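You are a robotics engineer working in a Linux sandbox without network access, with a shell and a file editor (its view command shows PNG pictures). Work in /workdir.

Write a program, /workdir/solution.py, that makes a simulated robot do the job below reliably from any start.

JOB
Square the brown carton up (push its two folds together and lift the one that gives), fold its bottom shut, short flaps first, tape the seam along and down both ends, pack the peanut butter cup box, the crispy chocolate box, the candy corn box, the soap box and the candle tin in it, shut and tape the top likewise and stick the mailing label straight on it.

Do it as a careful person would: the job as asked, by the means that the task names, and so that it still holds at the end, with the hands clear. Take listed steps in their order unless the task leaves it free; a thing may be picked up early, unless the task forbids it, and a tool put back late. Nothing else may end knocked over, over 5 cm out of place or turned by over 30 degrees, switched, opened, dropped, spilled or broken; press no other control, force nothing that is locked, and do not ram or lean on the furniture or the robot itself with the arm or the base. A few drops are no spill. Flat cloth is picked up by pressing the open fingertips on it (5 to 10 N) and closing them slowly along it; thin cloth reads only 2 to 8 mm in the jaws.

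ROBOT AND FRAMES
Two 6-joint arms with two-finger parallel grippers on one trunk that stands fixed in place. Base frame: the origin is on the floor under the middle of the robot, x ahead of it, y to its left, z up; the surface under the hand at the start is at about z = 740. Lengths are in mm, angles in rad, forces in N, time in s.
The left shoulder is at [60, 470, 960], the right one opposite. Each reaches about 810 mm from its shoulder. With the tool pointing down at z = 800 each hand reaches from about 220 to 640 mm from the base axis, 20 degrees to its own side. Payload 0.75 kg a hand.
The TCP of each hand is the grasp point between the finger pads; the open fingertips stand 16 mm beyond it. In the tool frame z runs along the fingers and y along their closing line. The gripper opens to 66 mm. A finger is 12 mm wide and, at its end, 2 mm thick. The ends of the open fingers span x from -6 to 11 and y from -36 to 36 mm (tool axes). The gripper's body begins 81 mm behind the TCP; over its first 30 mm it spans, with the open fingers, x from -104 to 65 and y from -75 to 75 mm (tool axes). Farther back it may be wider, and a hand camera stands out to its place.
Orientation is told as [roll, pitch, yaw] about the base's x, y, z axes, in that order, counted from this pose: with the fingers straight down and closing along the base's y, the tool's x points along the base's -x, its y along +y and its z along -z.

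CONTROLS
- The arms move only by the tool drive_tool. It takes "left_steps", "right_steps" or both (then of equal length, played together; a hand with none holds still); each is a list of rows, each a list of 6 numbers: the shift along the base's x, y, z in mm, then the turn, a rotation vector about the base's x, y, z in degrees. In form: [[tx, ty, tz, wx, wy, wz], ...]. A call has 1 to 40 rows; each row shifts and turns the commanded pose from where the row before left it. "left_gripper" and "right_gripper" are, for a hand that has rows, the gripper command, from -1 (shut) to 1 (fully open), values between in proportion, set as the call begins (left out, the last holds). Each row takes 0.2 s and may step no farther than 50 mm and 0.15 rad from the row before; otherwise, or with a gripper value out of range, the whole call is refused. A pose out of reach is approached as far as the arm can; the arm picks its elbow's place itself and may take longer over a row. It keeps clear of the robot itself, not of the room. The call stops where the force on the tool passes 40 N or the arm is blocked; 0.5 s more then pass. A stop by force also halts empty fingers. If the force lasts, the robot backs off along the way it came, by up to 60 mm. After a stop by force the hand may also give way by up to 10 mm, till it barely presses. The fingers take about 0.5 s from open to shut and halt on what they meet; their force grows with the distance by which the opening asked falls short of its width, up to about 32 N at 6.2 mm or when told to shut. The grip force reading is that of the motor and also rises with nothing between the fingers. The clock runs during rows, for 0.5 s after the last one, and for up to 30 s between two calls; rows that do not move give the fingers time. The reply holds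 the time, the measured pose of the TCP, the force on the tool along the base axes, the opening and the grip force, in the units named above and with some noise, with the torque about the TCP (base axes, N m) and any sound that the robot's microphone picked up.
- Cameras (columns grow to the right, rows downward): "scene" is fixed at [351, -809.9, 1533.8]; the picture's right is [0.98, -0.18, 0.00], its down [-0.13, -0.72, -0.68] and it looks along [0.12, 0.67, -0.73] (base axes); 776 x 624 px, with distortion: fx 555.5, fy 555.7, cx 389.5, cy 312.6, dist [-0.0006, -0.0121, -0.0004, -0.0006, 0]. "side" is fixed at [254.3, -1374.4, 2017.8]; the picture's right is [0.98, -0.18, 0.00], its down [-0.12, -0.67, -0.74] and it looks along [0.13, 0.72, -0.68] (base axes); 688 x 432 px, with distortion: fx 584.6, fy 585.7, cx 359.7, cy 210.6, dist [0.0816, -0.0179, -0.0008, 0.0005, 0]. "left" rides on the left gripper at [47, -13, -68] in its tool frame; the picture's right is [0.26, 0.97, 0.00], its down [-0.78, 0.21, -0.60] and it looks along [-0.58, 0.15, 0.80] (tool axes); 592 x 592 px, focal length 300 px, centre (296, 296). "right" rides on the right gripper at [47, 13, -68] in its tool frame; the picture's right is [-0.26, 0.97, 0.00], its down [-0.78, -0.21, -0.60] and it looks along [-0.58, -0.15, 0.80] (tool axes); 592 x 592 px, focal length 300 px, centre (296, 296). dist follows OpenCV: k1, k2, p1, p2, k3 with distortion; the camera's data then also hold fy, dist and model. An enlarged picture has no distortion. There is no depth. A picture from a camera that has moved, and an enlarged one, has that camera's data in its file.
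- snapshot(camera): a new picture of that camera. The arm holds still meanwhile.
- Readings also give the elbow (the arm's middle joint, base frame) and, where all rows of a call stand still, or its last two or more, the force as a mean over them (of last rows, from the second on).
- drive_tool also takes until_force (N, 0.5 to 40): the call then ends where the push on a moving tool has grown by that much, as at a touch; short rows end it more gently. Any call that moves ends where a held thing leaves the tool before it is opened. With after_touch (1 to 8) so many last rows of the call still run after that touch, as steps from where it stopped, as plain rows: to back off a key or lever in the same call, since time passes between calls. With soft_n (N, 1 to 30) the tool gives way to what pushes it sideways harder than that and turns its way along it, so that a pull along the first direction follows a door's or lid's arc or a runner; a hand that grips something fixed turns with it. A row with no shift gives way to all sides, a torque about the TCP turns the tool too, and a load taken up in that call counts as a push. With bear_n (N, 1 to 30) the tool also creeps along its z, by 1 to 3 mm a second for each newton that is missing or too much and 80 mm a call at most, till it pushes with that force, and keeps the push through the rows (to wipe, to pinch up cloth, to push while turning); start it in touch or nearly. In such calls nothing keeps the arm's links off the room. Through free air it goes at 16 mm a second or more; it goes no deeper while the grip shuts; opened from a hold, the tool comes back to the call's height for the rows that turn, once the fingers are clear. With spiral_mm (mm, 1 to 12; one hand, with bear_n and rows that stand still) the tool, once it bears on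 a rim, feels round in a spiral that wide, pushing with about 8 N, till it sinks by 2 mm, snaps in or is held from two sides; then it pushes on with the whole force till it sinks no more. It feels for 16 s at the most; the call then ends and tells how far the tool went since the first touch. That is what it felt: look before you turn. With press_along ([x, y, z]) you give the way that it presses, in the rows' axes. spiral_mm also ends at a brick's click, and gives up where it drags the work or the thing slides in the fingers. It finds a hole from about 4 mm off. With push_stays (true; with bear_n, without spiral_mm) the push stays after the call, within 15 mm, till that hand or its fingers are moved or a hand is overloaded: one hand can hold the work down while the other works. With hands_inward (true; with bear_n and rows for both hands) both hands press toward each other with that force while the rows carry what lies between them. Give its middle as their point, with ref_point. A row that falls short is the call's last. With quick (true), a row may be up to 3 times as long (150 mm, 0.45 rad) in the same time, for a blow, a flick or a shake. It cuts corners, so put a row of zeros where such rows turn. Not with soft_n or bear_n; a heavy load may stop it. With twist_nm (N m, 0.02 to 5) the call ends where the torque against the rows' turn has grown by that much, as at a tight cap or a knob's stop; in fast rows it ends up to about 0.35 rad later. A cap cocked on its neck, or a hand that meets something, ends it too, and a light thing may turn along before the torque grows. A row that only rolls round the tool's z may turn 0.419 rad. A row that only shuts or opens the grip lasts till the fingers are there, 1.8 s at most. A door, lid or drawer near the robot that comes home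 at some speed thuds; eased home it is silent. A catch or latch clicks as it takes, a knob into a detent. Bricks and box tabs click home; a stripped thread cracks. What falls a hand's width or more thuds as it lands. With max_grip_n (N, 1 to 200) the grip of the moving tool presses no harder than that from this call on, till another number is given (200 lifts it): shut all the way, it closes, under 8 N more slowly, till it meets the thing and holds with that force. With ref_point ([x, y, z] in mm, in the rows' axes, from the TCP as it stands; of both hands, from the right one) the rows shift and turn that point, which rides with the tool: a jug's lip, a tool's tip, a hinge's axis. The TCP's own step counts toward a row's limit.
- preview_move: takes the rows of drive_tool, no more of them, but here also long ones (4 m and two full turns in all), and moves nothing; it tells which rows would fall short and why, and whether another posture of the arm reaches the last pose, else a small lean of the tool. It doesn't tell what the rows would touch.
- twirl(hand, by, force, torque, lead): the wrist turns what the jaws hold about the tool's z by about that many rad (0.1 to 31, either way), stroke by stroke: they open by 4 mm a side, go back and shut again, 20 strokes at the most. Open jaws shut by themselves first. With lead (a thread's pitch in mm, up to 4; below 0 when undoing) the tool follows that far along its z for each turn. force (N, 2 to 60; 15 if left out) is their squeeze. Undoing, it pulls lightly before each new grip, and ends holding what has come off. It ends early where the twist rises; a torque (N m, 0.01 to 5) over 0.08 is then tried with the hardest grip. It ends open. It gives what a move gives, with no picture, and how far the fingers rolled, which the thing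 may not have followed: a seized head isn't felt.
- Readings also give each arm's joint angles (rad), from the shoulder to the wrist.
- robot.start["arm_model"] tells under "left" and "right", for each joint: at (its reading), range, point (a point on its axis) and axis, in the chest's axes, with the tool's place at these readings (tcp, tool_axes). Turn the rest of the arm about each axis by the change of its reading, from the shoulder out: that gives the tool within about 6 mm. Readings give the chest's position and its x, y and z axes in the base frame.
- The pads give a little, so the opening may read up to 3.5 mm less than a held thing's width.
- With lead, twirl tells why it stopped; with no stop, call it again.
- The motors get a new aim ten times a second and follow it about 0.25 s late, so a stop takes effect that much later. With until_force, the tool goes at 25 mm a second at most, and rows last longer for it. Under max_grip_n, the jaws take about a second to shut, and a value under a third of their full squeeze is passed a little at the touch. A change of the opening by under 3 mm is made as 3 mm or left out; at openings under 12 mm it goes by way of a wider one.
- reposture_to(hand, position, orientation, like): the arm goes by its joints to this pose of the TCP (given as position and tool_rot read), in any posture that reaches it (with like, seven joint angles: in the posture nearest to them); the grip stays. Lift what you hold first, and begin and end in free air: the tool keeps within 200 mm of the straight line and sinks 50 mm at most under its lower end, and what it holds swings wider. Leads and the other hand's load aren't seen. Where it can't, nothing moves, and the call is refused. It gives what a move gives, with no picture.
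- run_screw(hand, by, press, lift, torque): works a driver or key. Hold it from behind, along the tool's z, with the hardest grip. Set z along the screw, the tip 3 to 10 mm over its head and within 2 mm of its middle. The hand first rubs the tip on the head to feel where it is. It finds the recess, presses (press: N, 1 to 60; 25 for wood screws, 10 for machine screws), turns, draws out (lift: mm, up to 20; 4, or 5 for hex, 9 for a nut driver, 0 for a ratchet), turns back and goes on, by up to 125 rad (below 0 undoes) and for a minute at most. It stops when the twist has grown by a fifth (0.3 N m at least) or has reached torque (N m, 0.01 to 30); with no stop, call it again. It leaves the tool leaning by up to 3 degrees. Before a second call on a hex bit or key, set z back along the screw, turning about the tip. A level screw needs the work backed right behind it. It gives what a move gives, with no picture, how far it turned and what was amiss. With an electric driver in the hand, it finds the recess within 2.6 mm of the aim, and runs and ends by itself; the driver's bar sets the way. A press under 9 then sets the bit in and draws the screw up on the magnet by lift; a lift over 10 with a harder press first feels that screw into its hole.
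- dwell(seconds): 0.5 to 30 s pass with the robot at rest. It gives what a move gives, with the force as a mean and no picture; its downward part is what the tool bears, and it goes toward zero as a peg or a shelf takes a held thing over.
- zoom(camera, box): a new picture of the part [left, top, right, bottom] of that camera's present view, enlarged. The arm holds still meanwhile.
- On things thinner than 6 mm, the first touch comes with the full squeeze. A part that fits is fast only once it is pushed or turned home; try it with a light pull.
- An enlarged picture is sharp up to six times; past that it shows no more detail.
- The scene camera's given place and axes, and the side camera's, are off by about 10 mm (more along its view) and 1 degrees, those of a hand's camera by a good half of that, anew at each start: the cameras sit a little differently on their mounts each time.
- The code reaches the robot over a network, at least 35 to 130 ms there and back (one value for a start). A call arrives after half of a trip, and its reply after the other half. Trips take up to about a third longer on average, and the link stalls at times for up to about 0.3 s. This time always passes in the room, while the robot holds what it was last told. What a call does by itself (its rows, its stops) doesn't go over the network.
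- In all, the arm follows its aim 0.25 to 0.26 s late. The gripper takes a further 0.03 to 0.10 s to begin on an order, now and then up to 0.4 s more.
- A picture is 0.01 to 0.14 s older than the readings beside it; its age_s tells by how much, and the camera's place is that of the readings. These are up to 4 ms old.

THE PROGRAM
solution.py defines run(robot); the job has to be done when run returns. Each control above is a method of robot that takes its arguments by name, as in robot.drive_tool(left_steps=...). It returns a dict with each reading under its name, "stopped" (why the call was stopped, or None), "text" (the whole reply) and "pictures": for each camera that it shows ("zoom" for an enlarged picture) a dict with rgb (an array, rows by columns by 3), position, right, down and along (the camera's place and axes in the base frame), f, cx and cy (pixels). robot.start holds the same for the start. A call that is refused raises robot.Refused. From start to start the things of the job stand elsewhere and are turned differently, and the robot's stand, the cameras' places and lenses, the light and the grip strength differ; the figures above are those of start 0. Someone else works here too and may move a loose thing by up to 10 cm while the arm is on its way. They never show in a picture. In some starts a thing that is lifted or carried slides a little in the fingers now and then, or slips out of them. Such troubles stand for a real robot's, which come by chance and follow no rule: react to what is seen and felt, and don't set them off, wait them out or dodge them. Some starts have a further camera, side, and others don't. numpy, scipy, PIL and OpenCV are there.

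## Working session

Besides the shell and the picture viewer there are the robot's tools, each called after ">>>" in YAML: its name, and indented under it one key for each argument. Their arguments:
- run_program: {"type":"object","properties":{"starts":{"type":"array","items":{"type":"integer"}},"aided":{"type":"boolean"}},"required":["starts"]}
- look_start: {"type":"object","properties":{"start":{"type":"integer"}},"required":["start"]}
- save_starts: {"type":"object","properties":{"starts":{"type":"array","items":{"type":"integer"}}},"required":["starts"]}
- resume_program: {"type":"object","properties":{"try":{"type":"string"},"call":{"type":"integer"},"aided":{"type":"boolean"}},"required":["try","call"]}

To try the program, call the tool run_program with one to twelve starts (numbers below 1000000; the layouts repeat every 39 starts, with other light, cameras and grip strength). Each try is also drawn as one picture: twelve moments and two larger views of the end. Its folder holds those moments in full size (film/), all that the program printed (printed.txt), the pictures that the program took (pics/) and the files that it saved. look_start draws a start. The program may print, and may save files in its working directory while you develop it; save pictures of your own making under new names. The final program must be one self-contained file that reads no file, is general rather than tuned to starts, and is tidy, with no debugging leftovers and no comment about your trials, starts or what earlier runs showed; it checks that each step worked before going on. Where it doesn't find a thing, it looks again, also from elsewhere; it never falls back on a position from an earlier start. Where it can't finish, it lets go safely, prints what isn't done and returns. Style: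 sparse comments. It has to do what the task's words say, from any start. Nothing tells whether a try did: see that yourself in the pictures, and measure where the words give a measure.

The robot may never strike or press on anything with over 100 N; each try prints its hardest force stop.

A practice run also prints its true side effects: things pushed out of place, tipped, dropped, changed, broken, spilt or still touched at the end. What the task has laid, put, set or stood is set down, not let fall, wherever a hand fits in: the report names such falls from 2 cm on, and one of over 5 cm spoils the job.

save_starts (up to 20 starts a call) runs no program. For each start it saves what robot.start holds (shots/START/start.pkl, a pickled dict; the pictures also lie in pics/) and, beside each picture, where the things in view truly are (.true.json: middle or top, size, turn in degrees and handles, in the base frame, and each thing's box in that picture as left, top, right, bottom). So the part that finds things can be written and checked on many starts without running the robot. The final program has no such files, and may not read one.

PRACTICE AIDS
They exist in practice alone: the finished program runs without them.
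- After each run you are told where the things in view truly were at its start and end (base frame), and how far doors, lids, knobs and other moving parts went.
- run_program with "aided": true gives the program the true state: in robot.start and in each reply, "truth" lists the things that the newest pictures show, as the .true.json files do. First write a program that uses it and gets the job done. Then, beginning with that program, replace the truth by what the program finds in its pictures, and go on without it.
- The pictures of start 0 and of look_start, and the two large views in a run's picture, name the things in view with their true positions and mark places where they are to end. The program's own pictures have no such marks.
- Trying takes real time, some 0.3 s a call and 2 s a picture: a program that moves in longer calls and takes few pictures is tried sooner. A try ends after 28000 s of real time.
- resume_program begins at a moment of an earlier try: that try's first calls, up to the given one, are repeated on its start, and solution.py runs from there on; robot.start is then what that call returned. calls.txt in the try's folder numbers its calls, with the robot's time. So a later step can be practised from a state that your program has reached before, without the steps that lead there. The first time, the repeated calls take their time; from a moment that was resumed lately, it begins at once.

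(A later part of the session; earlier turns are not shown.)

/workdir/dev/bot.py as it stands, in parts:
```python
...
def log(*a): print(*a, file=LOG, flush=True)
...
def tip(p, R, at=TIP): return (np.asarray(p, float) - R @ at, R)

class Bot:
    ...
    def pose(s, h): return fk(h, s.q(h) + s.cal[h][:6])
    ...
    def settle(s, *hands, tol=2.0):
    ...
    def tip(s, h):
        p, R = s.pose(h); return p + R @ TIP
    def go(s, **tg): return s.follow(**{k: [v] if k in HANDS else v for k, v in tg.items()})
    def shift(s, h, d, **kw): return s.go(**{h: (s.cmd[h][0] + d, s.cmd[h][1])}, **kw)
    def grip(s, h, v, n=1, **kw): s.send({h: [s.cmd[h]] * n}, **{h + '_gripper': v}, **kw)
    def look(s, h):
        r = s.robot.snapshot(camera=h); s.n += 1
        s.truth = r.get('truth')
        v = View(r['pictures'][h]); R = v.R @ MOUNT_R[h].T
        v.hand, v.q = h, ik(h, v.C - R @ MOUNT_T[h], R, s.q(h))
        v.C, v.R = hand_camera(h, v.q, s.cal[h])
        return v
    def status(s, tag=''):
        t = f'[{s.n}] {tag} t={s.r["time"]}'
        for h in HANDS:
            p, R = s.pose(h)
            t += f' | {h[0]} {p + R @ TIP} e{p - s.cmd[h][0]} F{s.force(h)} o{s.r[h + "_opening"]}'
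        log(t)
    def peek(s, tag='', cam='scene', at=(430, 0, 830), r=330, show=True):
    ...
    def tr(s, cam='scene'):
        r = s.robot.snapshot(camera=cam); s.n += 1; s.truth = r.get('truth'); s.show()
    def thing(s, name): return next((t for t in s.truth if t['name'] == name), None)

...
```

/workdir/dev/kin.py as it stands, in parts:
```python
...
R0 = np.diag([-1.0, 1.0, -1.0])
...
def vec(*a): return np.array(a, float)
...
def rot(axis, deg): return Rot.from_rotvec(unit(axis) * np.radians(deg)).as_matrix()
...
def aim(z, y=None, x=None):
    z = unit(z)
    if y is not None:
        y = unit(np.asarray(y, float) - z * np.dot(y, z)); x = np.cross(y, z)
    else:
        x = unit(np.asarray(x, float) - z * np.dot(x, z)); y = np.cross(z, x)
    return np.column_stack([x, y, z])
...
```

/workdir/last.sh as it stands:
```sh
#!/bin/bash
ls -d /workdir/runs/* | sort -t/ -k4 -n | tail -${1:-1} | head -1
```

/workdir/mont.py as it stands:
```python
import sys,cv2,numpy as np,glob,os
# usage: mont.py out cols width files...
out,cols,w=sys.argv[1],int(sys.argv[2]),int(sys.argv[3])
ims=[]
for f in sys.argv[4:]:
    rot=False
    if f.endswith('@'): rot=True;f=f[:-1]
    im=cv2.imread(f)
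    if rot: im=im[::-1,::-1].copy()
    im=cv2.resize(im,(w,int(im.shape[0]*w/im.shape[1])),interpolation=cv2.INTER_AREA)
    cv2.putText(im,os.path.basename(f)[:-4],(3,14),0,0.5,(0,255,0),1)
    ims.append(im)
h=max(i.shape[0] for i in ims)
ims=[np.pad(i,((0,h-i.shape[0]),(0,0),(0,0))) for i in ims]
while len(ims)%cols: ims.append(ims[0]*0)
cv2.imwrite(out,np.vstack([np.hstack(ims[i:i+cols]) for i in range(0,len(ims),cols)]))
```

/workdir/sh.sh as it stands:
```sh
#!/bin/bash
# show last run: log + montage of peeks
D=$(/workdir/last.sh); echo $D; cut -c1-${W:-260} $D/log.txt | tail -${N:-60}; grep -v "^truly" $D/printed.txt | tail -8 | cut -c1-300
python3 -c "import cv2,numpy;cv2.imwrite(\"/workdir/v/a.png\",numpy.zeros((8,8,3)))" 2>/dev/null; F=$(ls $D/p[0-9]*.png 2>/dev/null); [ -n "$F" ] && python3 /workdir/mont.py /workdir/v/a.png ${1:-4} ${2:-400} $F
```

```bash
cd /workdir; ./sh.sh 4 450
```

```text
/workdir/runs/014_start16
[19] resumed t=23.4 | l [376.6 327.9 979.9] e[ 0.9 -2.1 -4.2] F[ 4.8 -0.9  0.8] o66.0 | r [ 376.6 -326.5  987.7] e[0.8 3.3 3.7] F[3.1 1.2 0.7] o66.0
[27] down t=32.1 | l [376.2 329.3 979.5] e[ 0.4 -0.8 -4.5] F[ 3.  -1.1  0.2] o66.0 | r [ 411.  -342.4  754.1] e[-1.1  0.5  0.1] F[-3.4 -1.9  0.5] o66.0
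[28] grip t=34.1 | l [376.1 329.3 980.2] e[ 0.3 -0.8 -3.8] F[ 2.5 -0.7  0.5] o66.0 | r [ 410.7 -341.9  753.5] e[-1.2  1.  -0.5] F[-0.8 -0.7  4.5] o21.8
      back B=0, back wall=178, black tape gun [458.0, -326.0, 775.0] y0.0 t0, right B=-0, right T=-0, right wall=2
[30] lift t=37.3 | l [375.6 329.5 979.7] e[-0.2 -0.5 -4.4] F[ 1.5 -0.8  0.1] o66.0 | r [ 410.9 -341.6  867.7] e[-0.8  1.4 -6.4] F[-0.3  0.8 -7.1] o21.8
      back B=0, back wall=178, black tape gun [458.0, -327.0, 858.0] y-1.0 t35, right B=-0, right T=-0, right wall=2
[33] vert t=45.1 | l [375.7 329.5 980.1] e[-0.1 -0.6 -4. ] F[ 3.3 -1.1  0.2] o66.0 | r [ 477.4 -179.3 1017.9] e[  0.7   5.9 -15. ] F[ 5.   0.6 -7.5] o21.8
      back B=0, back T=0, back wall=178, black tape gun [493.0, -182.0, 970.0] y70.0 t122, right B=-0, right T=-0, right wall=2
      back B=0, back T=0, back wall=178, black tape gun [493.0, -182.0, 970.0] y70.0 t122, right B=-0, right T=-0, right wall=2
```

View /workdir/v/a.png

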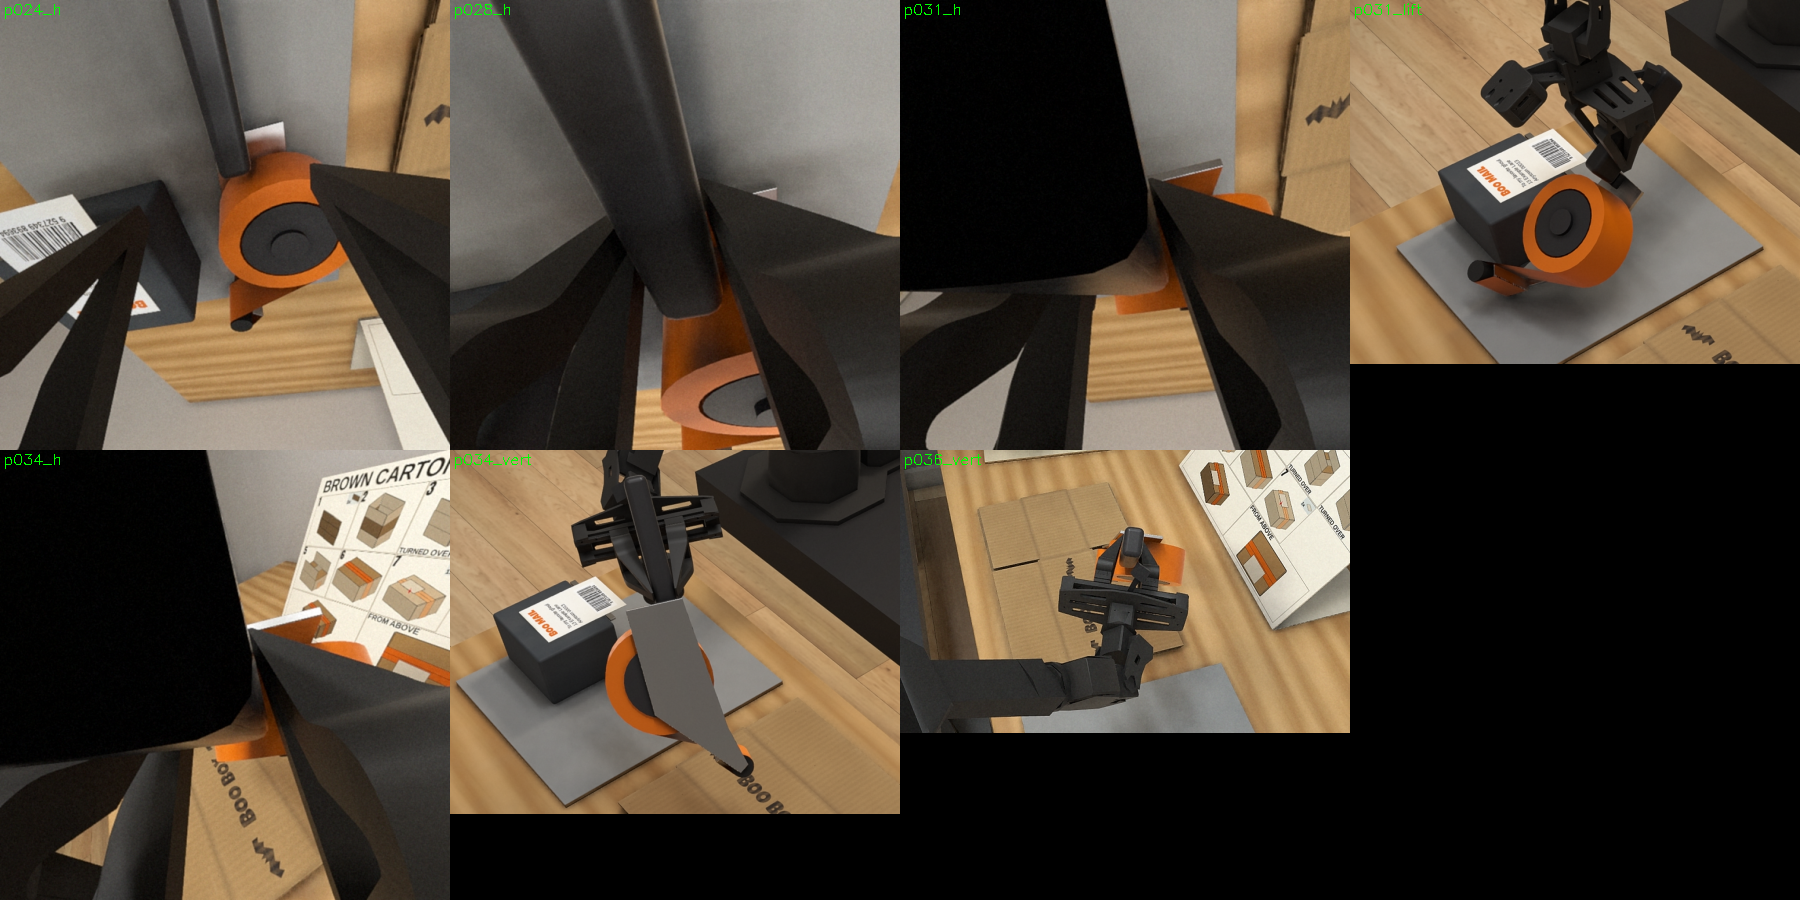

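```bash
cd /workdir
cat > solution.py <<'E'
import sys; sys.path.insert(0,'/workdir/dev')
from bot import *
def run(robot):
    b=Bot(robot,'007_start16',19); b.watch=['black tape gun','C']
    roller=vec(599,-376,775)
    Rg=rot(Y,-31)@R0
    g=roller+vec(-186,33,-3)
    b.go(right=(g-Rg[:,2]*90,Rg)); b.settle('right')
    b.go(right=(g,Rg),speed=12); b.settle('right'); b.status('down')
    b.grip('right',-1,5); b.status('grip')
    cv2.imwrite(f'p{b.n:03d}_h.png',b.look('right').rgb[:,:,::-1])
    p,R=b.pose('right'); b.mem['gun']=(R.T@(roller-p),R.T)
    b.shift('right',vec(0,0,120),speed=10); b.status('lift'); b.peek('lift',at=(480,-330,850),r=250)
    def gun(p,t,phi):
        Gv=np.column_stack([-Z,-t,np.cross(-Z,-t)]); G=rot(Gv[:,2],phi)@Gv
        o,Rt=b.mem['gun']; R=G@Rt.T
        return p-R@o,R
    t=vec(-np.sin(1.05),np.cos(1.05),0)
    A=vec(540,-170,0)
    print(gun(A+800*Z,t,0),gun(A+800*Z,t,30))
    b.go(right=gun(A+830*Z,t,0),speed=15,turn=0.07); b.settle('right'); b.status('vert'); b.peek('vert',at=(520,-150,900),r=250)
    Rl=aim(vec(0.3,-0.5,-1),y=X)
    b.go(left=tip(vec(430,130,800),Rl)); b.go(left=tip(vec(430,130,742),Rl),speed=8); b.status('hold')
    b.go(right=gun(A+780*Z,t,0),speed=10); b.status(); b.go(right=gun(A+760*Z,t,0),speed=3); b.status('press'); b.peek('press',at=(520,-150,820),r=150)
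    for s in (30,60,100,140):
        b.go(right=gun(A+760*Z+t*s,t,0),speed=5); b.status(f'roll{s}'); b.peek(f'r{s}',at=(490,-140,800),r=150)
E
```

```text
(no output)
```

>>> resume_program:
  try: "007_start16"
  call: 19
  aided: true

```text
start 16: the program ran to its end; ended at 66 s after 28 calls; force stops 0; side effects: parcel gun is still touched; parcel left bottom is still touched; picture: runs/015_start16/film.png
truly, at the start (base frame, mm): brown carton middle [439.0, 75.0, 742.0], turned -90.0 degrees; peanut butter cup box middle [611.0, 437.0, 760.0], turned -6.0 degrees; brown carton inside top [394.0, 75.0, 828.0], turned -90.0 degrees; crispy chocolate box middle [601.0, 345.0, 759.0], turned -4.0 degrees; candy corn box middle [477.0, 452.0, 761.0], turned -9.0 degrees; soap box middle [472.0, 359.0, 761.0], turned -6.0 degrees; candle tin middle [384.0, 408.0, 764.0], turned -96.0 degrees; mailing label middle [464.0, -469.0, 821.0], turned -90.0 degrees; brown carton back bottom flap middle [345.0, -95.0, 752.0], turned to 0.0 degrees (shut 90.0, open 0.0); brown carton front bottom flap middle [345.0, 75.0, 742.0], turned to 0.0 degrees (shut 90.0, open 0.0); brown carton left bottom flap middle [349.0, 110.0, 749.0], turned to 0.0 degrees (shut 90.0, open 0.0); brown carton back wall middle [439.0, -95.0, 752.0], turned to 178.0 degrees (shut 90.0, open 0.0); brown carton right bottom flap middle [349.0, -130.0, 745.0], turned to -0.0 degrees (shut 90.0, open 0.0); brown carton left wall middle [439.0, 110.0, 749.0], turned to 2.0 degrees (shut 90.0, open 0.0); brown carton right wall middle [439.0, -130.0, 745.0], turned to 2.0 degrees (shut 90.0, open 0.0); brown carton back top flap middle [533.0, -95.0, 752.0], turned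 to 0.0 degrees (shut 90.0, open 0.0)
truly, at the end (base frame, mm): brown carton middle [450.0, 65.0, 742.0], turned -90.0 degrees; peanut butter cup box middle [611.0, 437.0, 760.0], turned -6.0 degrees; brown carton inside top [405.0, 64.0, 828.0], turned -90.0 degrees; crispy chocolate box middle [601.0, 345.0, 759.0], turned -4.0 degrees; candy corn box middle [477.0, 452.0, 761.0], turned -9.0 degrees; soap box middle [472.0, 359.0, 761.0], turned -6.0 degrees; candle tin middle [384.0, 408.0, 764.0], turned -96.0 degrees; mailing label middle [464.0, -469.0, 821.0], turned -90.0 degrees; brown carton left wall middle [450.0, 100.0, 748.0], turned to 2.0 degrees (shut 90.0, open 0.0); black tape gun middle [469.0, -129.0, 908.0], turned 54.0 degrees; brown carton left bottom flap middle [360.0, 99.0, 748.0], turned to 0.1 degrees (shut 90.0, open 0.0); brown carton front bottom flap middle [356.0, 64.0, 742.0], turned to 0.1 degrees (shut 90.0, open 0.0); brown carton left top flap middle [540.0, 100.0, 748.0], turned to 0.0 degrees (shut 90.0, open 0.0); brown carton front top flap middle [544.0, 65.0, 742.0], turned to -0.0 degrees (shut 90.0, open 0.0); brown carton back wall middle [451.0, -105.0, 752.0], turned to 178.0 degrees (shut 90.0, open 0.0); brown carton right wall middle [451.0, -141.0, 745.0], turned to 2.0 degrees (shut 90.0, open 0.0)
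truly, parts that move: brown carton back bottom flap turns from 90 (shut) to 0 (open) degrees: 0 at the start, 0 to 0 on the way, 0 at the end; brown carton front bottom flap turns from 90 (shut) to 0 (open) degrees: 0 at the start, 0 to 0.1 on the way, 0.1 at the end; brown carton left bottom flap turns from 90 (shut) to 0 (open) degrees: 0 at the start, 0 to 0.1 on the way, 0.1 at the end; brown carton back wall turns from 90 (shut) to 0 (open) degrees: 178 at the start, 178 to 178 on the way, 178 at the end; brown carton right bottom flap turns from 90 (shut) to 0 (open) degrees: -0 at the start, -0 to -0 on the way, -0 at the end; brown carton left wall turns from 90 (shut) to 0 (open) degrees: 2 at the start, 2 to 2 on the way, 2 at the end; brown carton right wall turns from 90 (shut) to 0 (open) degrees: 2 at the start, 2 to 2 on the way, 2 at the end; brown carton back top flap turns from 90 (shut) to 0 (open) degrees: 0 at the start, 0 to 0.5 on the way, 0.5 at the end
(array([ 571.2, -184.8,  984.6]), array([[ 0.3,  0.9,  0.4],
       [ 0.5, -0.5,  0.7],
       [ 0.9,  0. , -0.5]])) (array([ 487.1, -136.6,  977.1]), array([[-0.1,  0.8,  0.6],
       [ 0.7, -0.4,  0.6],
       [ 0.7,  0.5, -0.4]]))
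```

```bash
cd /workdir; ./sh.sh 4 450
```

```text
/workdir/runs/015_start16
[19] resumed t=23.4 | l [376.6 327.9 979.9] e[ 0.9 -2.1 -4.2] F[ 4.8 -0.9  0.8] o66.0 | r [ 376.6 -326.5  987.7] e[0.8 3.3 3.7] F[3.1 1.2 0.7] o66.0
[24] down t=30.4 | l [376.  328.9 979.5] e[ 0.2 -1.1 -4.5] F[ 3.5 -1.6  1. ] o66.0 | r [ 419.1 -342.8  756.1] e[ 1.3  0.2 -0.1] F[-1.6 -1.8  1. ] o66.0
[25] grip t=32.4 | l [376.2 329.3 979.5] e[ 0.4 -0.8 -4.5] F[ 2. -1.  1.] o66.0 | r [ 419.3 -341.6  756.6] e[1.4 1.4 0.4] F[-1.9 -0.7 -0.1] o21.8
[27] lift t=35.7 | l [375.6 329.5 979.7] e[-0.2 -0.5 -4.4] F[ 2.1 -1.1  0.5] o66.0 | r [ 411.2 -341.1  870.5] e[-6.   2.  -5.6] F[ 0.3 -0.2 -6.7] o21.8
      C [439.0, 75.0, 742.0] y-90.0 t0, back B=0, back wall=178, black tape gun [453.0, -326.0, 882.0] y0.0 t10, right B=-0, right T=-0, right wall=2
[33] vert t=46.9 | l [376.  330.1 980.7] e[ 0.1  0.1 -3.3] F[ 2.2 -1.2  1.2] o66.0 | r [ 578.9 -170.9 1010.9] e[-0.1  0.2  1.1] F[ 6.7  3.8 -6.3] o21.8
      C [439.0, 75.0, 742.0] y-90.0 t0, back T=0, back wall=178, black tape gun [587.0, -194.0, 969.0] y59.0 t98, left B=0, left wall=2, right T=-0, right wall=2
[36] hold t=53.4 | l [433.2 124.3 758.4] e[ 3.2 -5.2 16.3] F[-9.9 11.7 29.2] o66.0 | r [ 578.  -171.2 1011. ] e[-1.1 -0.1  1.2] F[ 5.1  2.7 -6. ] o21.8
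[37]  t=55.1 | l [433.9 123.5 759.2] e[ 3.9 -6.  17. ] F[-9.1  9.7 28. ] o66.0 | r [ 580.7 -174.1  967.1] e[ 1.4 -2.8  7.1] F[ 0.8 -0.2 -2.2] o21.8
[38] press t=57.1 | l [433.5 123.8 758.1] e[ 3.6 -5.7 16. ] F[-9.8  8.7 27.4] o66.0 | r [ 580.5 -174.7  950.1] e[ 1.1 -3.4 10.1] F[ 0.8  0.3 -1.1] o21.8
      C [449.0, 66.0, 742.0] y-90.0 t0, back T=0, black tape gun [588.0, -197.0, 908.0] y55.0 t99, front B=0, front T=0, left B=0, left T=0, left wall=2, right T=-0
[40] roll30 t=59.2 | l [434.2 123.2 758.7] e[ 4.2 -6.2 16.6] F[-9.1  9.3 27.6] o66.0 | r [ 556.9 -159.9  950.4] e[ 3.6 -3.5 10.3] F[ 5.9  1.4 -1.5] o21.8
      C [449.0, 65.0, 742.0] y-90.0 t0, back T=0, black tape gun [564.0, -182.0, 908.0] y56.0 t99, front B=0, front T=-0, left B=0, left T=0, left wall=2, right T=-0
[42] roll60 t=61.2 | l [434.3 123.6 757.8] e[ 4.3 -5.9 15.7] F[-9.   8.6 27.9] o66.0 | r [ 529.6 -144.3  949.5] e[ 2.3 -2.8  9.5] F[ 5.7  2.4 -1.6] o21.8
      C [450.0, 65.0, 742.0] y-90.0 t0, back T=0, black tape gun [538.0, -167.0, 908.0] y56.0 t99, front B=0, front T=-0, left B=0, left T=0, left wall=2, right T=-0
[44] roll100 t=63.7 | l [434.3 122.3 758.4] e[ 4.2 -7.1 16.2] F[-7.7  7.4 26.8] o66.0 | r [ 495.  -125.6  949.8] e[ 2.3 -4.  10. ] F[ 4.6  1.6 -1.9] o21.8
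      C [450.0, 65.0, 742.0] y-90.0 t0, back wall=178, black tape gun [502.0, -149.0, 908.0] y54.0 t98, front B=0, front T=-0, left B=0, left T=0, left wall=2, right wall=2
[46] roll140 t=66.1 | l [434.6 122.1 758.7] e[ 4.5 -7.4 16.5] F[-8.8  8.  26.2] o66.0 | r [ 462.1 -106.2  950.7] e[ 4.  -4.4 10.9] F[ 5.4  3.  -2.3] o21.8
      C [450.0, 65.0, 742.0] y-90.0 t0, back wall=178, black tape gun [469.0, -129.0, 908.0] y54.0 t98, front B=0, front T=-0, left B=0, left T=0, left wall=2, right wall=2
(array([ 571.2, -184.8,  984.6]), array([[ 0.3,  0.9,  0.4],
       [ 0.5, -0.5,  0.7],
       [ 0.9,  0. , -0.5]])) (array([ 487.1, -136.6,  977.1]), array([[-0.1,  0.8,  0.6],
       [ 0.7, -0.4,  0.6],
       [ 0.7,  0.5, -0.4]]))
```

View /workdir/v/a.png

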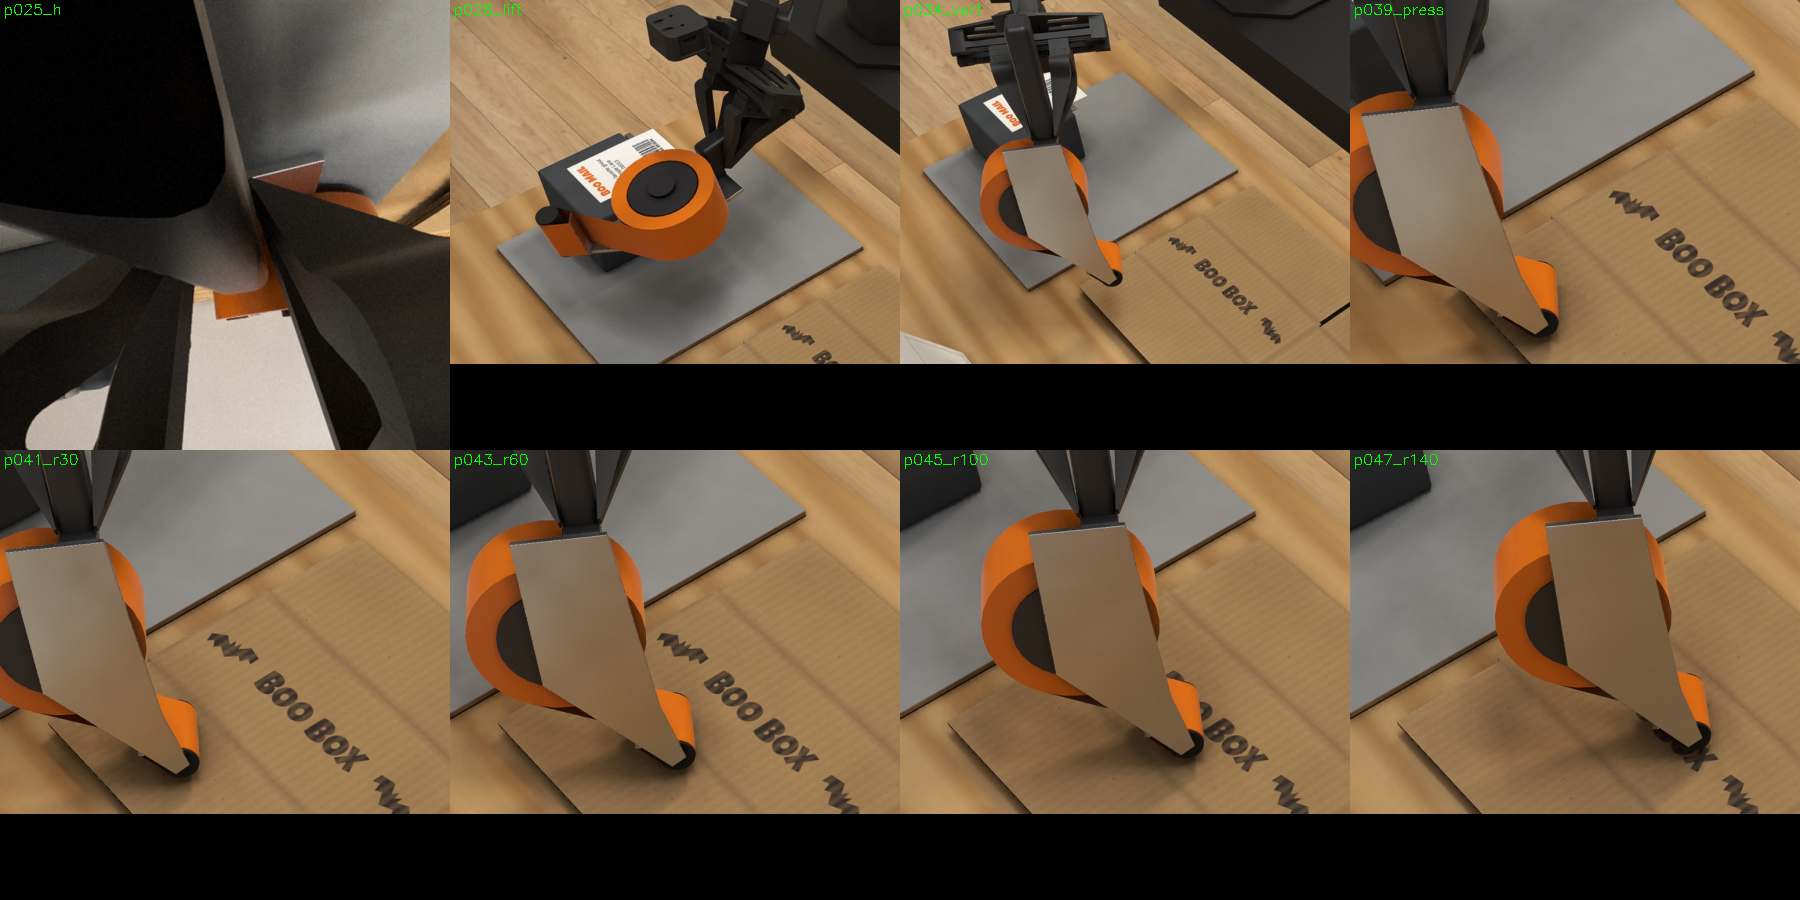

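```bash
cd /workdir; cat > dev/ex.py <<'E'
from bot import *
def gunpose(b,p,t,phi):
    Gv=np.column_stack([-Z,-t,np.cross(-Z,-t)]); G=rot(Gv[:,2],phi)@Gv
    o,Rt=b.mem['gun']; R=G@Rt.T
    return p-R@o,R
def roller(b):
    p,R=b.pose('right'); return p+R@b.mem['gun'][0]
def regun(b):
    """in-hand pose from truth, gun near vertical"""
    g=b.thing('black tape gun'); p,R=b.pose('right'); G=R@b.mem['gun'][1]
    best=min(np.arange(-30,30,.25),key=lambda d:abs(np.degrees(np.arccos((G@rot(Y,d))[2,2]))-g['tilt']))
    G=G@rot(Y,best); ro=vec(*g['centre'])-G@vec(-141,50,0)
    log('regun',best,ro-roller(b)); b.mem['gun']=(R.T@(ro-p),R.T@G)
def hp(b,h,tag=''):
    v=b.look(h); cv2.imwrite(f'p{b.n:03d}_{h[0]}{tag}.png',v.rgb[:,:,::-1]); pickle.dump(v,open(f'view{b.n}.pkl','wb')); return v
E
cat > solution.py <<'E'
import sys; sys.path.insert(0,'/workdir/dev')
from ex import *
def run(robot):
    b=Bot(robot,'015_start16',33); b.watch=['black tape gun','C']
    b.tr(); regun(b)
    t=vec(-np.sin(1.05),np.cos(1.05),0)
    A=vec(530,-170,0)
    gun=lambda p,phi=0: gunpose(b,p,t,phi)
    Rl=aim(vec(0,-0.5,-1),y=X)
    b.go(left=tip(vec(430,130,800),Rl)); b.go(left=tip(vec(430,130,742),Rl),speed=8); b.status('hold')
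    b.go(right=gun(A+785*Z),speed=10); b.settle('right'); b.status(); log(roller(b)); b.tr()
    b.go(right=gun(A+752*Z),speed=3); b.status('press'); log(roller(b)); b.peek('press',at=(520,-150,820),r=150)
    for s in (30,60,100,140):
        b.go(right=gun(A+752*Z+t*s),speed=5); b.status(f'roll{s}'); log(roller(b),b.r['right_ft_torque']); b.peek(f'r{s}',at=(490,-140,800),r=150)
    b.go(right=gun(A+800*Z+t*140),speed=5); b.status(f'up'); b.peek(f'up',at=(490,-140,800),r=150)
    log(b.r['text'])
E
```

```text
(no output)
```

>>> resume_program:
  try: "015_start16"
  call: 33
  aided: true

```text
start 16: the program ran to its end; ended at 71 s after 18 calls; force stops 0; side effects: parcel gun is still touched; parcel left is still touched; parcel left bottom is still touched; picture: runs/016_start16/film.png
truly, at the start (base frame, mm): brown carton middle [439.0, 75.0, 742.0], turned -90.0 degrees; peanut butter cup box middle [611.0, 437.0, 760.0], turned -6.0 degrees; brown carton inside top [394.0, 75.0, 828.0], turned -90.0 degrees; crispy chocolate box middle [601.0, 345.0, 759.0], turned -4.0 degrees; candy corn box middle [477.0, 452.0, 761.0], turned -9.0 degrees; soap box middle [472.0, 359.0, 761.0], turned -6.0 degrees; candle tin middle [384.0, 408.0, 764.0], turned -96.0 degrees; mailing label middle [464.0, -469.0, 821.0], turned -90.0 degrees; brown carton back bottom flap middle [345.0, -95.0, 752.0], turned to 0.0 degrees (shut 90.0, open 0.0); brown carton front bottom flap middle [345.0, 75.0, 742.0], turned to 0.0 degrees (shut 90.0, open 0.0); brown carton left bottom flap middle [349.0, 110.0, 749.0], turned to 0.0 degrees (shut 90.0, open 0.0); brown carton back wall middle [439.0, -95.0, 752.0], turned to 178.0 degrees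 (shut 90.0, open 0.0); brown carton right bottom flap middle [349.0, -130.0, 745.0], turned to -0.0 degrees (shut 90.0, open 0.0); brown carton left wall middle [439.0, 110.0, 749.0], turned to 2.0 degrees (shut 90.0, open 0.0); brown carton right wall middle [439.0, -130.0, 745.0], turned to 2.0 degrees (shut 90.0, open 0.0); brown carton back top flap middle [533.0, -95.0, 752.0], turned to 0.0 degrees (shut 90.0, open 0.0)
truly, at the end (base frame, mm): brown carton middle [446.0, 68.0, 742.0], turned -90.0 degrees; peanut butter cup box middle [611.0, 437.0, 760.0], turned -6.0 degrees; brown carton inside top [401.0, 68.0, 828.0], turned -90.0 degrees; crispy chocolate box middle [601.0, 345.0, 759.0], turned -4.0 degrees; candy corn box middle [477.0, 452.0, 761.0], turned -9.0 degrees; soap box middle [472.0, 359.0, 761.0], turned -6.0 degrees; candle tin middle [384.0, 408.0, 764.0], turned -96.0 degrees; mailing label middle [464.0, -469.0, 821.0], turned -90.0 degrees; brown carton left wall middle [446.0, 103.0, 748.0], turned to 2.0 degrees (shut 90.0, open 0.0); black tape gun middle [448.0, -128.0, 935.0], turned -129.0 degrees; brown carton left bottom flap middle [356.0, 104.0, 748.0], turned to 0.1 degrees (shut 90.0, open 0.0); brown carton front bottom flap middle [352.0, 69.0, 742.0], turned to 0.1 degrees (shut 90.0, open 0.0); brown carton left top flap middle [536.0, 103.0, 748.0], turned to 0.0 degrees (shut 90.0, open 0.0); brown carton front top flap middle [540.0, 68.0, 742.0], turned to 0.1 degrees (shut 90.0, open 0.0); brown carton back wall middle [445.0, -102.0, 752.0], turned to 178.0 degrees (shut 90.0, open 0.0); brown carton right wall middle [445.0, -137.0, 745.0], turned to 2.0 degrees (shut 90.0, open 0.0)
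truly, parts that move: brown carton back bottom flap turns from 90 (shut) to 0 (open) degrees: 0 at the start, 0 to 0 on the way, 0 at the end; brown carton front bottom flap turns from 90 (shut) to 0 (open) degrees: 0 at the start, 0 to 0.1 on the way, 0.1 at the end; brown carton left bottom flap turns from 90 (shut) to 0 (open) degrees: 0 at the start, 0 to 0.1 on the way, 0.1 at the end; brown carton back wall turns from 90 (shut) to 0 (open) degrees: 178 at the start, 178 to 178 on the way, 178 at the end; brown carton right bottom flap turns from 90 (shut) to 0 (open) degrees: -0 at the start, -0 to -0 on the way, -0 at the end; brown carton left wall turns from 90 (shut) to 0 (open) degrees: 2 at the start, 2 to 2 on the way, 2 at the end; brown carton right wall turns from 90 (shut) to 0 (open) degrees: 2 at the start, 2 to 2 on the way, 2 at the end; brown carton back top flap turns from 90 (shut) to 0 (open) degrees: 0 at the start, 0 to 0.4 on the way, 0.4 at the end
```

```bash
cd /workdir; ./sh.sh 3 500
```

```text
/workdir/runs/016_start16
[33] resumed t=46.9 | l [376.  330.1 980.7] e[ 0.1  0.1 -3.3] F[ 2.6  0.  -0.1] o66.0 | r [ 578.9 -170.9 1010.9] e[-0.1  0.2  1.1] F[ 5.8  1.7 -5.2] o21.8
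      C [439.0, 75.0, 742.0] y-90.0 t0, back T=0, back wall=178, black tape gun [587.0, -194.0, 969.0] y59.0 t98, left B=0, left wall=2, right T=-0, right wall=2
regun 7.75 [13.1 17.  -1.8]
[36] hold t=53.5 | l [429.5 128.5 750.9] e[-0.3 -1.2  8.8] F[-7.9  7.9 21.8] o65.0 | r [ 578.  -171.2 1011. ] e[-1.1 -0.1  1.2] F[ 5.2  2.2 -5.8] o21.8
[38]  t=56.0 | l [429.8 127.6 750.3] e[-0.1 -2.   8.2] F[-7.1  6.4 21.6] o65.0 | r [ 567.1 -166.7  966.8] e[-1.   0.2  1.4] F[ 0.   0.1 -2.7] o21.8
[ 530.  -169.9  786.2]
      C [445.0, 69.0, 742.0] y-90.0 t0, back wall=178, black tape gun [572.0, -194.0, 926.0] y2.0 t90, front B=0, front T=0, left B=0, left T=0, left wall=2, right T=-0
[40] press t=59.0 | l [430.2 127.4 750.6] e[ 0.2 -2.2  8.5] F[-7.5  7.3 20.8] o65.2 | r [ 570.2 -166.8  946.5] e[ 1.8  0.1 13.8] F[ 2.6 -0.1  6.9] o21.8
[ 534.1 -165.5  765.7]
      C [445.0, 69.0, 742.0] y-90.0 t0, back T=0, black tape gun [574.0, -194.0, 906.0] y89.0 t91, front B=0, front T=0, left B=0, left T=0, left wall=2, right T=-0
[42] roll30 t=61.0 | l [430.2 127.4 750.6] e[ 0.2 -2.2  8.5] F[-7.   7.1 20.8] o65.5 | r [ 545.9 -155.1  946.5] e[ 3.4 -3.  13.8] F[5.7 1.4 3.3] o21.8
[ 509.6 -153.9  765.7] [0.04, 0.24, 0.1]
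      C [445.0, 69.0, 742.0] y-90.0 t0, back T=0, black tape gun [549.0, -182.0, 906.0] y103.0 t90, front B=0, front T=0, left B=0, left T=0, left wall=2, right T=-0
[44] roll60 t=63.0 | l [431.3 127.  751.1] e[ 1.3 -2.7  9. ] F[-6.8  6.9 21.4] o65.5 | r [ 519.7 -139.8  946. ] e[ 3.2 -2.6 13.4] F[4.8 1.4 3.1] o21.8
[ 483.  -138.8  765.3] [0.13, 0.27, 0.1]
      C [446.0, 69.0, 742.0] y-90.0 t0, back T=0, black tape gun [524.0, -167.0, 906.0] y115.0 t90, front B=0, front T=0, left B=0, left T=0, left wall=2, right T=-0
[46] roll100 t=65.5 | l [430.9 127.2 750.1] e[ 1.  -2.5  8. ] F[-6.   7.5 20.5] o65.8 | r [ 486.1 -119.3  947. ] e[ 4.3 -1.9 14.5] F[4.7 1.1 3.1] o21.8
[ 450.3 -120.3  766.2] [0.13, 0.32, 0.12]
      C [446.0, 68.0, 742.0] y-90.0 t0, back wall=178, black tape gun [490.0, -147.0, 907.0] y-96.0 t90, front B=0, front T=0, left B=0, left T=0, left wall=2, right wall=2
[48] roll140 t=67.9 | l [430.9 127.2 750.1] e[ 1.  -2.5  8. ] F[-6.4  6.6 21.3] o65.8 | r [ 451.5 -100.7  946.7] e[ 4.4 -3.2 14.2] F[5.4 2.3 3.8] o21.8
[ 413.7 -101.2  766.2] [0.21, 0.17, 0.12]
      C [446.0, 68.0, 742.0] y-90.0 t0, back wall=178, black tape gun [455.0, -128.0, 906.0] y-160.0 t90, front B=0, front T=0, left B=0, left T=0, left wall=2, right wall=2
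[50] up t=70.7 | l [430.9 127.2 750.1] e[ 1.  -2.5  8. ] F[-4.4  5.7 21.1] o65.8 | r [444.2 -99.6 974.2] e[-2.3 -2.1 -5.7] F[ 0.   1.5 -6.2] o21.8
      C [446.0, 68.0, 742.0] y-90.0 t0, back wall=178, black tape gun [448.0, -128.0, 935.0] y-129.0 t88, front B=0, front T=0, left B=0, left T=0, left wall=2, right wall=2
time: 70.7
left_position: [432.1, 130.8, 768.8]
left_tool_rot: [0.002, -0.494, -1.574]
left_force: [-4.4, 5.7, 21.1]
left_ft_torque: [0.11, 0.42, -0.3]
left_opening: 65.8
left_grip_force: 0.1
left_joint angles: [0.581, 0.674, 0.0, 1.686, 0.737, 0.63, -1.566]
left_elbow: [255.0, 342.0, 1157.2]
right_position: [431.7, -110.9, 979.4]
right_tool_rot: [0.019, 0.841, -2.054]
right_force: [0.0, 1.5, -6.2]
right_ft_torque: [0.09, -0.02, -0.11]
right_opening: 21.8
right_grip_force: 32.9
right_joint angles: [0.653, 0.166, 0.0, 1.868, 0.798, 0.428, 2.093]
right_elbow: [146.0, -404.1, 1246.0]
right joints allow a turn about the tool's z of: [0.873, -5.061]
chest position: [-0.1, -0.1, 960.0]
chest axes: [[1.0, 0.0, 0.0003], [0.0, 1.0, 0.0], [-0.0003, 0.0, 1.0]]
```

View /workdir/v/a.png

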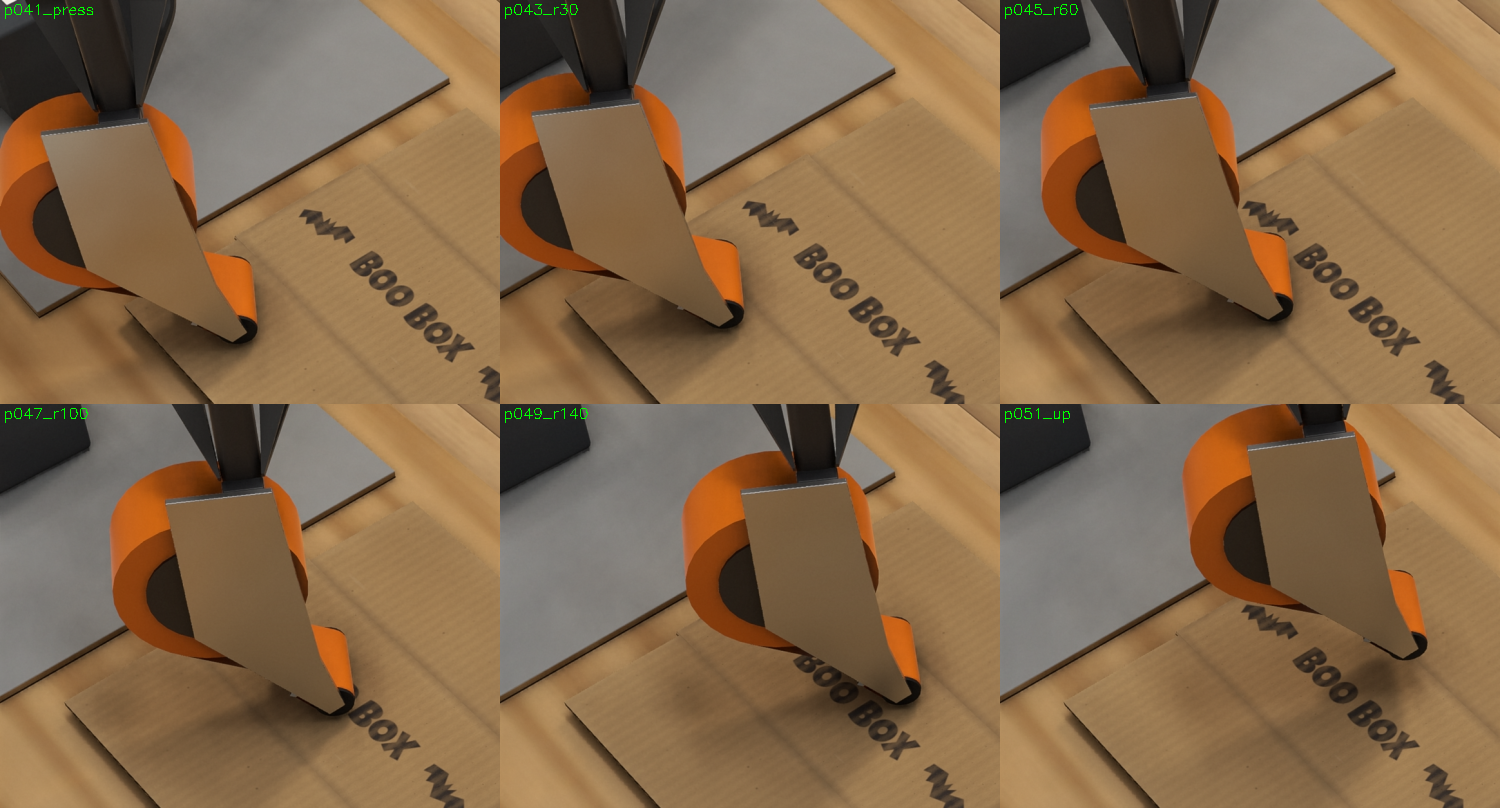

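```bash
cd /workdir; cat > solution.py <<'E'
import sys; sys.path.insert(0,'/workdir/dev')
from ex import *
def run(robot):
    b=Bot(robot,'016_start16',40); b.watch=['black tape gun']
    t=vec(-np.sin(1.05),np.cos(1.05),0)
    A=vec(530,-170,0)
    gun=lambda p,phi=0: gunpose(b,p,t,phi)
    b.go(right=gun(A+738*Z),speed=3); b.status('hard'); log(roller(b))
    b.go(right=gun(A+738*Z+t*40),speed=4); b.status('roll'); log(roller(b)); b.peek('hard',at=(510,-160,790),r=100)
    b.go(right=gun(A+750*Z+t*40),speed=4)
    b.go(right=gun(A+750*Z+t*60,-20),speed=8,turn=.04); b.status('lean'); log(roller(b)); b.peek('l20',at=(490,-150,790),r=100)
    b.go(right=gun(A+750*Z+t*90,-35),speed=8,turn=.04); b.status('lean'); log(roller(b)); b.peek('l35',at=(470,-140,790),r=100)
    b.go(right=gun(A+750*Z+t*110,-47),speed=8,turn=.04); b.status('lean'); log(roller(b)); b.peek('l47',at=(450,-130,790),r=100)
    b.go(right=gun(A+750*Z+t*130,20),speed=8,turn=.04); b.status('lean'); log(roller(b)); b.peek('f20',at=(450,-130,790),r=100)
    b.go(right=gun(A+750*Z+t*160,45),speed=8,turn=.04); b.status('lean'); log(roller(b)); b.peek('f45',at=(430,-120,790),r=100)
E
```

```text
(no output)
```

>>> resume_program:
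  try: "016_start16"
  call: 40
  aided: true

```text
start 16: the program crashed; ended at 72 s after 10 calls; force stops 0; side effects: parcel gun is still touched; parcel left is still touched; parcel left bottom is still touched; picture: runs/017_start16/film.png
truly, at the start (base frame, mm): brown carton middle [439.0, 75.0, 742.0], turned -90.0 degrees; peanut butter cup box middle [611.0, 437.0, 760.0], turned -6.0 degrees; brown carton inside top [394.0, 75.0, 828.0], turned -90.0 degrees; crispy chocolate box middle [601.0, 345.0, 759.0], turned -4.0 degrees; candy corn box middle [477.0, 452.0, 761.0], turned -9.0 degrees; soap box middle [472.0, 359.0, 761.0], turned -6.0 degrees; candle tin middle [384.0, 408.0, 764.0], turned -96.0 degrees; mailing label middle [464.0, -469.0, 821.0], turned -90.0 degrees; brown carton back bottom flap middle [345.0, -95.0, 752.0], turned to 0.0 degrees (shut 90.0, open 0.0); brown carton front bottom flap middle [345.0, 75.0, 742.0], turned to 0.0 degrees (shut 90.0, open 0.0); brown carton left bottom flap middle [349.0, 110.0, 749.0], turned to 0.0 degrees (shut 90.0, open 0.0); brown carton back wall middle [439.0, -95.0, 752.0], turned to 178.0 degrees (shut 90.0, open 0.0); brown carton right bottom flap middle [349.0, -130.0, 745.0], turned to -0.0 degrees (shut 90.0, open 0.0); brown carton left wall middle [439.0, 110.0, 749.0], turned to 2.0 degrees (shut 90.0, open 0.0); brown carton right wall middle [439.0, -130.0, 745.0], turned to 2.0 degrees (shut 90.0, open 0.0); brown carton back top flap middle [533.0, -95.0, 752.0], turned to 0.0 degrees (shut 90.0, open 0.0)
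truly, at the end (base frame, mm): brown carton middle [446.0, 68.0, 742.0], turned -90.0 degrees; peanut butter cup box middle [611.0, 437.0, 760.0], turned -6.0 degrees; brown carton inside top [401.0, 69.0, 828.0], turned -90.0 degrees; crispy chocolate box middle [601.0, 345.0, 759.0], turned -4.0 degrees; candy corn box middle [477.0, 452.0, 761.0], turned -9.0 degrees; soap box middle [472.0, 359.0, 761.0], turned -6.0 degrees; candle tin middle [384.0, 408.0, 764.0], turned -96.0 degrees; mailing label middle [464.0, -469.0, 821.0], turned -90.0 degrees; brown carton left wall middle [446.0, 103.0, 748.0], turned to 2.0 degrees (shut 90.0, open 0.0); black tape gun middle [566.0, -188.0, 839.0], turned 151.0 degrees; brown carton left bottom flap middle [356.0, 104.0, 748.0], turned to 0.2 degrees (shut 90.0, open 0.0); brown carton front bottom flap middle [352.0, 69.0, 742.0], turned to 0.1 degrees (shut 90.0, open 0.0); brown carton left top flap middle [536.0, 103.0, 748.0], turned to 0.0 degrees (shut 90.0, open 0.0); brown carton front top flap middle [540.0, 68.0, 742.0], turned to 0.1 degrees (shut 90.0, open 0.0); brown carton right top flap middle [535.0, -137.0, 745.0], turned to -0.1 degrees (shut 90.0, open 0.0); brown carton back top flap middle [539.0, -102.0, 751.0], turned to 0.5 degrees (shut 90.0, open 0.0)
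truly, parts that move: brown carton back bottom flap turns from 90 (shut) to 0 (open) degrees: 0 at the start, 0 to 0 on the way, 0 at the end; brown carton front bottom flap turns from 90 (shut) to 0 (open) degrees: 0 at the start, 0 to 0.1 on the way, 0.1 at the end; brown carton left bottom flap turns from 90 (shut) to 0 (open) degrees: 0 at the start, 0 to 0.2 on the way, 0.2 at the end; brown carton back wall turns from 90 (shut) to 0 (open) degrees: 178 at the start, 178 to 178 on the way, 178 at the end; brown carton right bottom flap turns from 90 (shut) to 0 (open) degrees: -0 at the start, -0 to -0 on the way, -0 at the end; brown carton left wall turns from 90 (shut) to 0 (open) degrees: 2 at the start, 2 to 2 on the way, 2 at the end; brown carton right wall turns from 90 (shut) to 0 (open) degrees: 2 at the start, 2 to 2 on the way, 2 at the end; brown carton back top flap turns from 90 (shut) to 0 (open) degrees: 0 at the start, 0 to 0.5 on the way, 0.5 at the end
Traceback (most recent call last):
  File "solution.py", line 14, in run
    b.go(right=gun(A+750*Z+t*130,20),speed=8,turn=.04); b.status('lean'); log(roller(b)); b.peek('f20',at=(450,-130,790),r=100)
    ~~~~^^^^^^^^^^^^^^^^^^^^^^^^^^^^^^^^^^^^^^^^^^^^^^
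  File "/workdir/dev/bot.py", line 108, in go
    def go(s, **tg): return s.follow(**{k: [v] if k in HANDS else v for k, v in tg.items()})
                            ~~~~~~~~^^^^^^^^^^^^^^^^^^^^^^^^^^^^^^^^^^^^^^^^^^^^^^^^^^^^^^^^
  File "/workdir/dev/bot.py", line 103, in follow
    s.send({h: v[i:i + 40] for h, v in paths.items()}, **kw)
    ~~~~~~^^^^^^^^^^^^^^^^^^^^^^^^^^^^^^^^^^^^^^^^^^^^^^^^^^
  File "/workdir/dev/bot.py", line 73, in send
    if margin(q) < 0: raise RuntimeError(f'{h} cannot reach {p} {R[:,2]} {q}')
                      ^^^^^^^^^^^^^^^^^^^^^^^^^^^^^^^^^^^^^^^^^^^^^^^^^^^^^^^^
RuntimeError: right cannot reach [403.  -89.5 931.4] [ 0.5  0.6 -0.6] [ 0.8  0.2  2.   3.1  0.  -0.3]
```

```bash
cd /workdir; ./sh.sh 3 500 | grep -v "^  "
```

```text
/workdir/runs/017_start16
[40] resumed t=59.0 | l [430.2 127.4 750.6] e[ 0.2 -2.2  8.5] F[-5.9  8.  21. ] o65.2 | r [ 570.2 -166.8  946.5] e[ 1.8  0.1 13.8] F[ 0.6 -0.9  5.6] o21.8
[41] hard t=60.6 | l [430.2 127.4 750.6] e[ 0.2 -2.2  8.5] F[-6.7  7.8 21. ] o65.5 | r [ 573.8 -166.1  946.3] e[ 5.1  0.8 27.2] F[ 2.3 -0.4 13.9] o21.8
[ 539.4 -159.6  765.3]
[42] roll t=63.4 | l [430.9 127.2 750.1] e[ 1.  -2.5  8. ] F[-8.   7.7 22.3] o65.8 | r [ 542.1 -152.2  945.8] e[ 8.  -5.  26.8] F[5.2 0.4 8.9] o21.8
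[ 508.9 -148.1  764.5]
[45] lean t=67.5 | l [430.9 127.2 750.1] e[ 1.  -2.5  8. ] F[-7.2  6.4 21.4] o65.8 | r [ 572.6 -168.5  922.7] e[ 4.2 -1.7 13.6] F[-4.4 -1.7  1.6] o21.8
[ 484.9 -134.6  764.2]
[47] lean t=69.7 | l [430.9 127.2 750.1] e[ 1.  -2.5  8. ] F[-5.2  6.5 20.8] o65.8 | r [ 582.4 -175.3  893.7] e[ 7.1 -4.5 13.5] F[-4.3 -1.6  2.4] o21.8
[ 463.6 -122.   763.2]
[49] lean t=71.7 | l [430.9 127.2 750.1] e[ 1.  -2.5  8. ] F[-5.1  6.8 20.2] o65.8 | r [ 592.6 -178.5  879.6] e[13.4 -5.7 28.7] F[-3.  -2.4  9.8] o21.8
[ 456.5 -110.2  775.6]
RuntimeError: right cannot reach [403.  -89.5 931.4] [ 0.5  0.6 -0.6] [ 0.8  0.2  2.   3.1  0.  -0.3]
```

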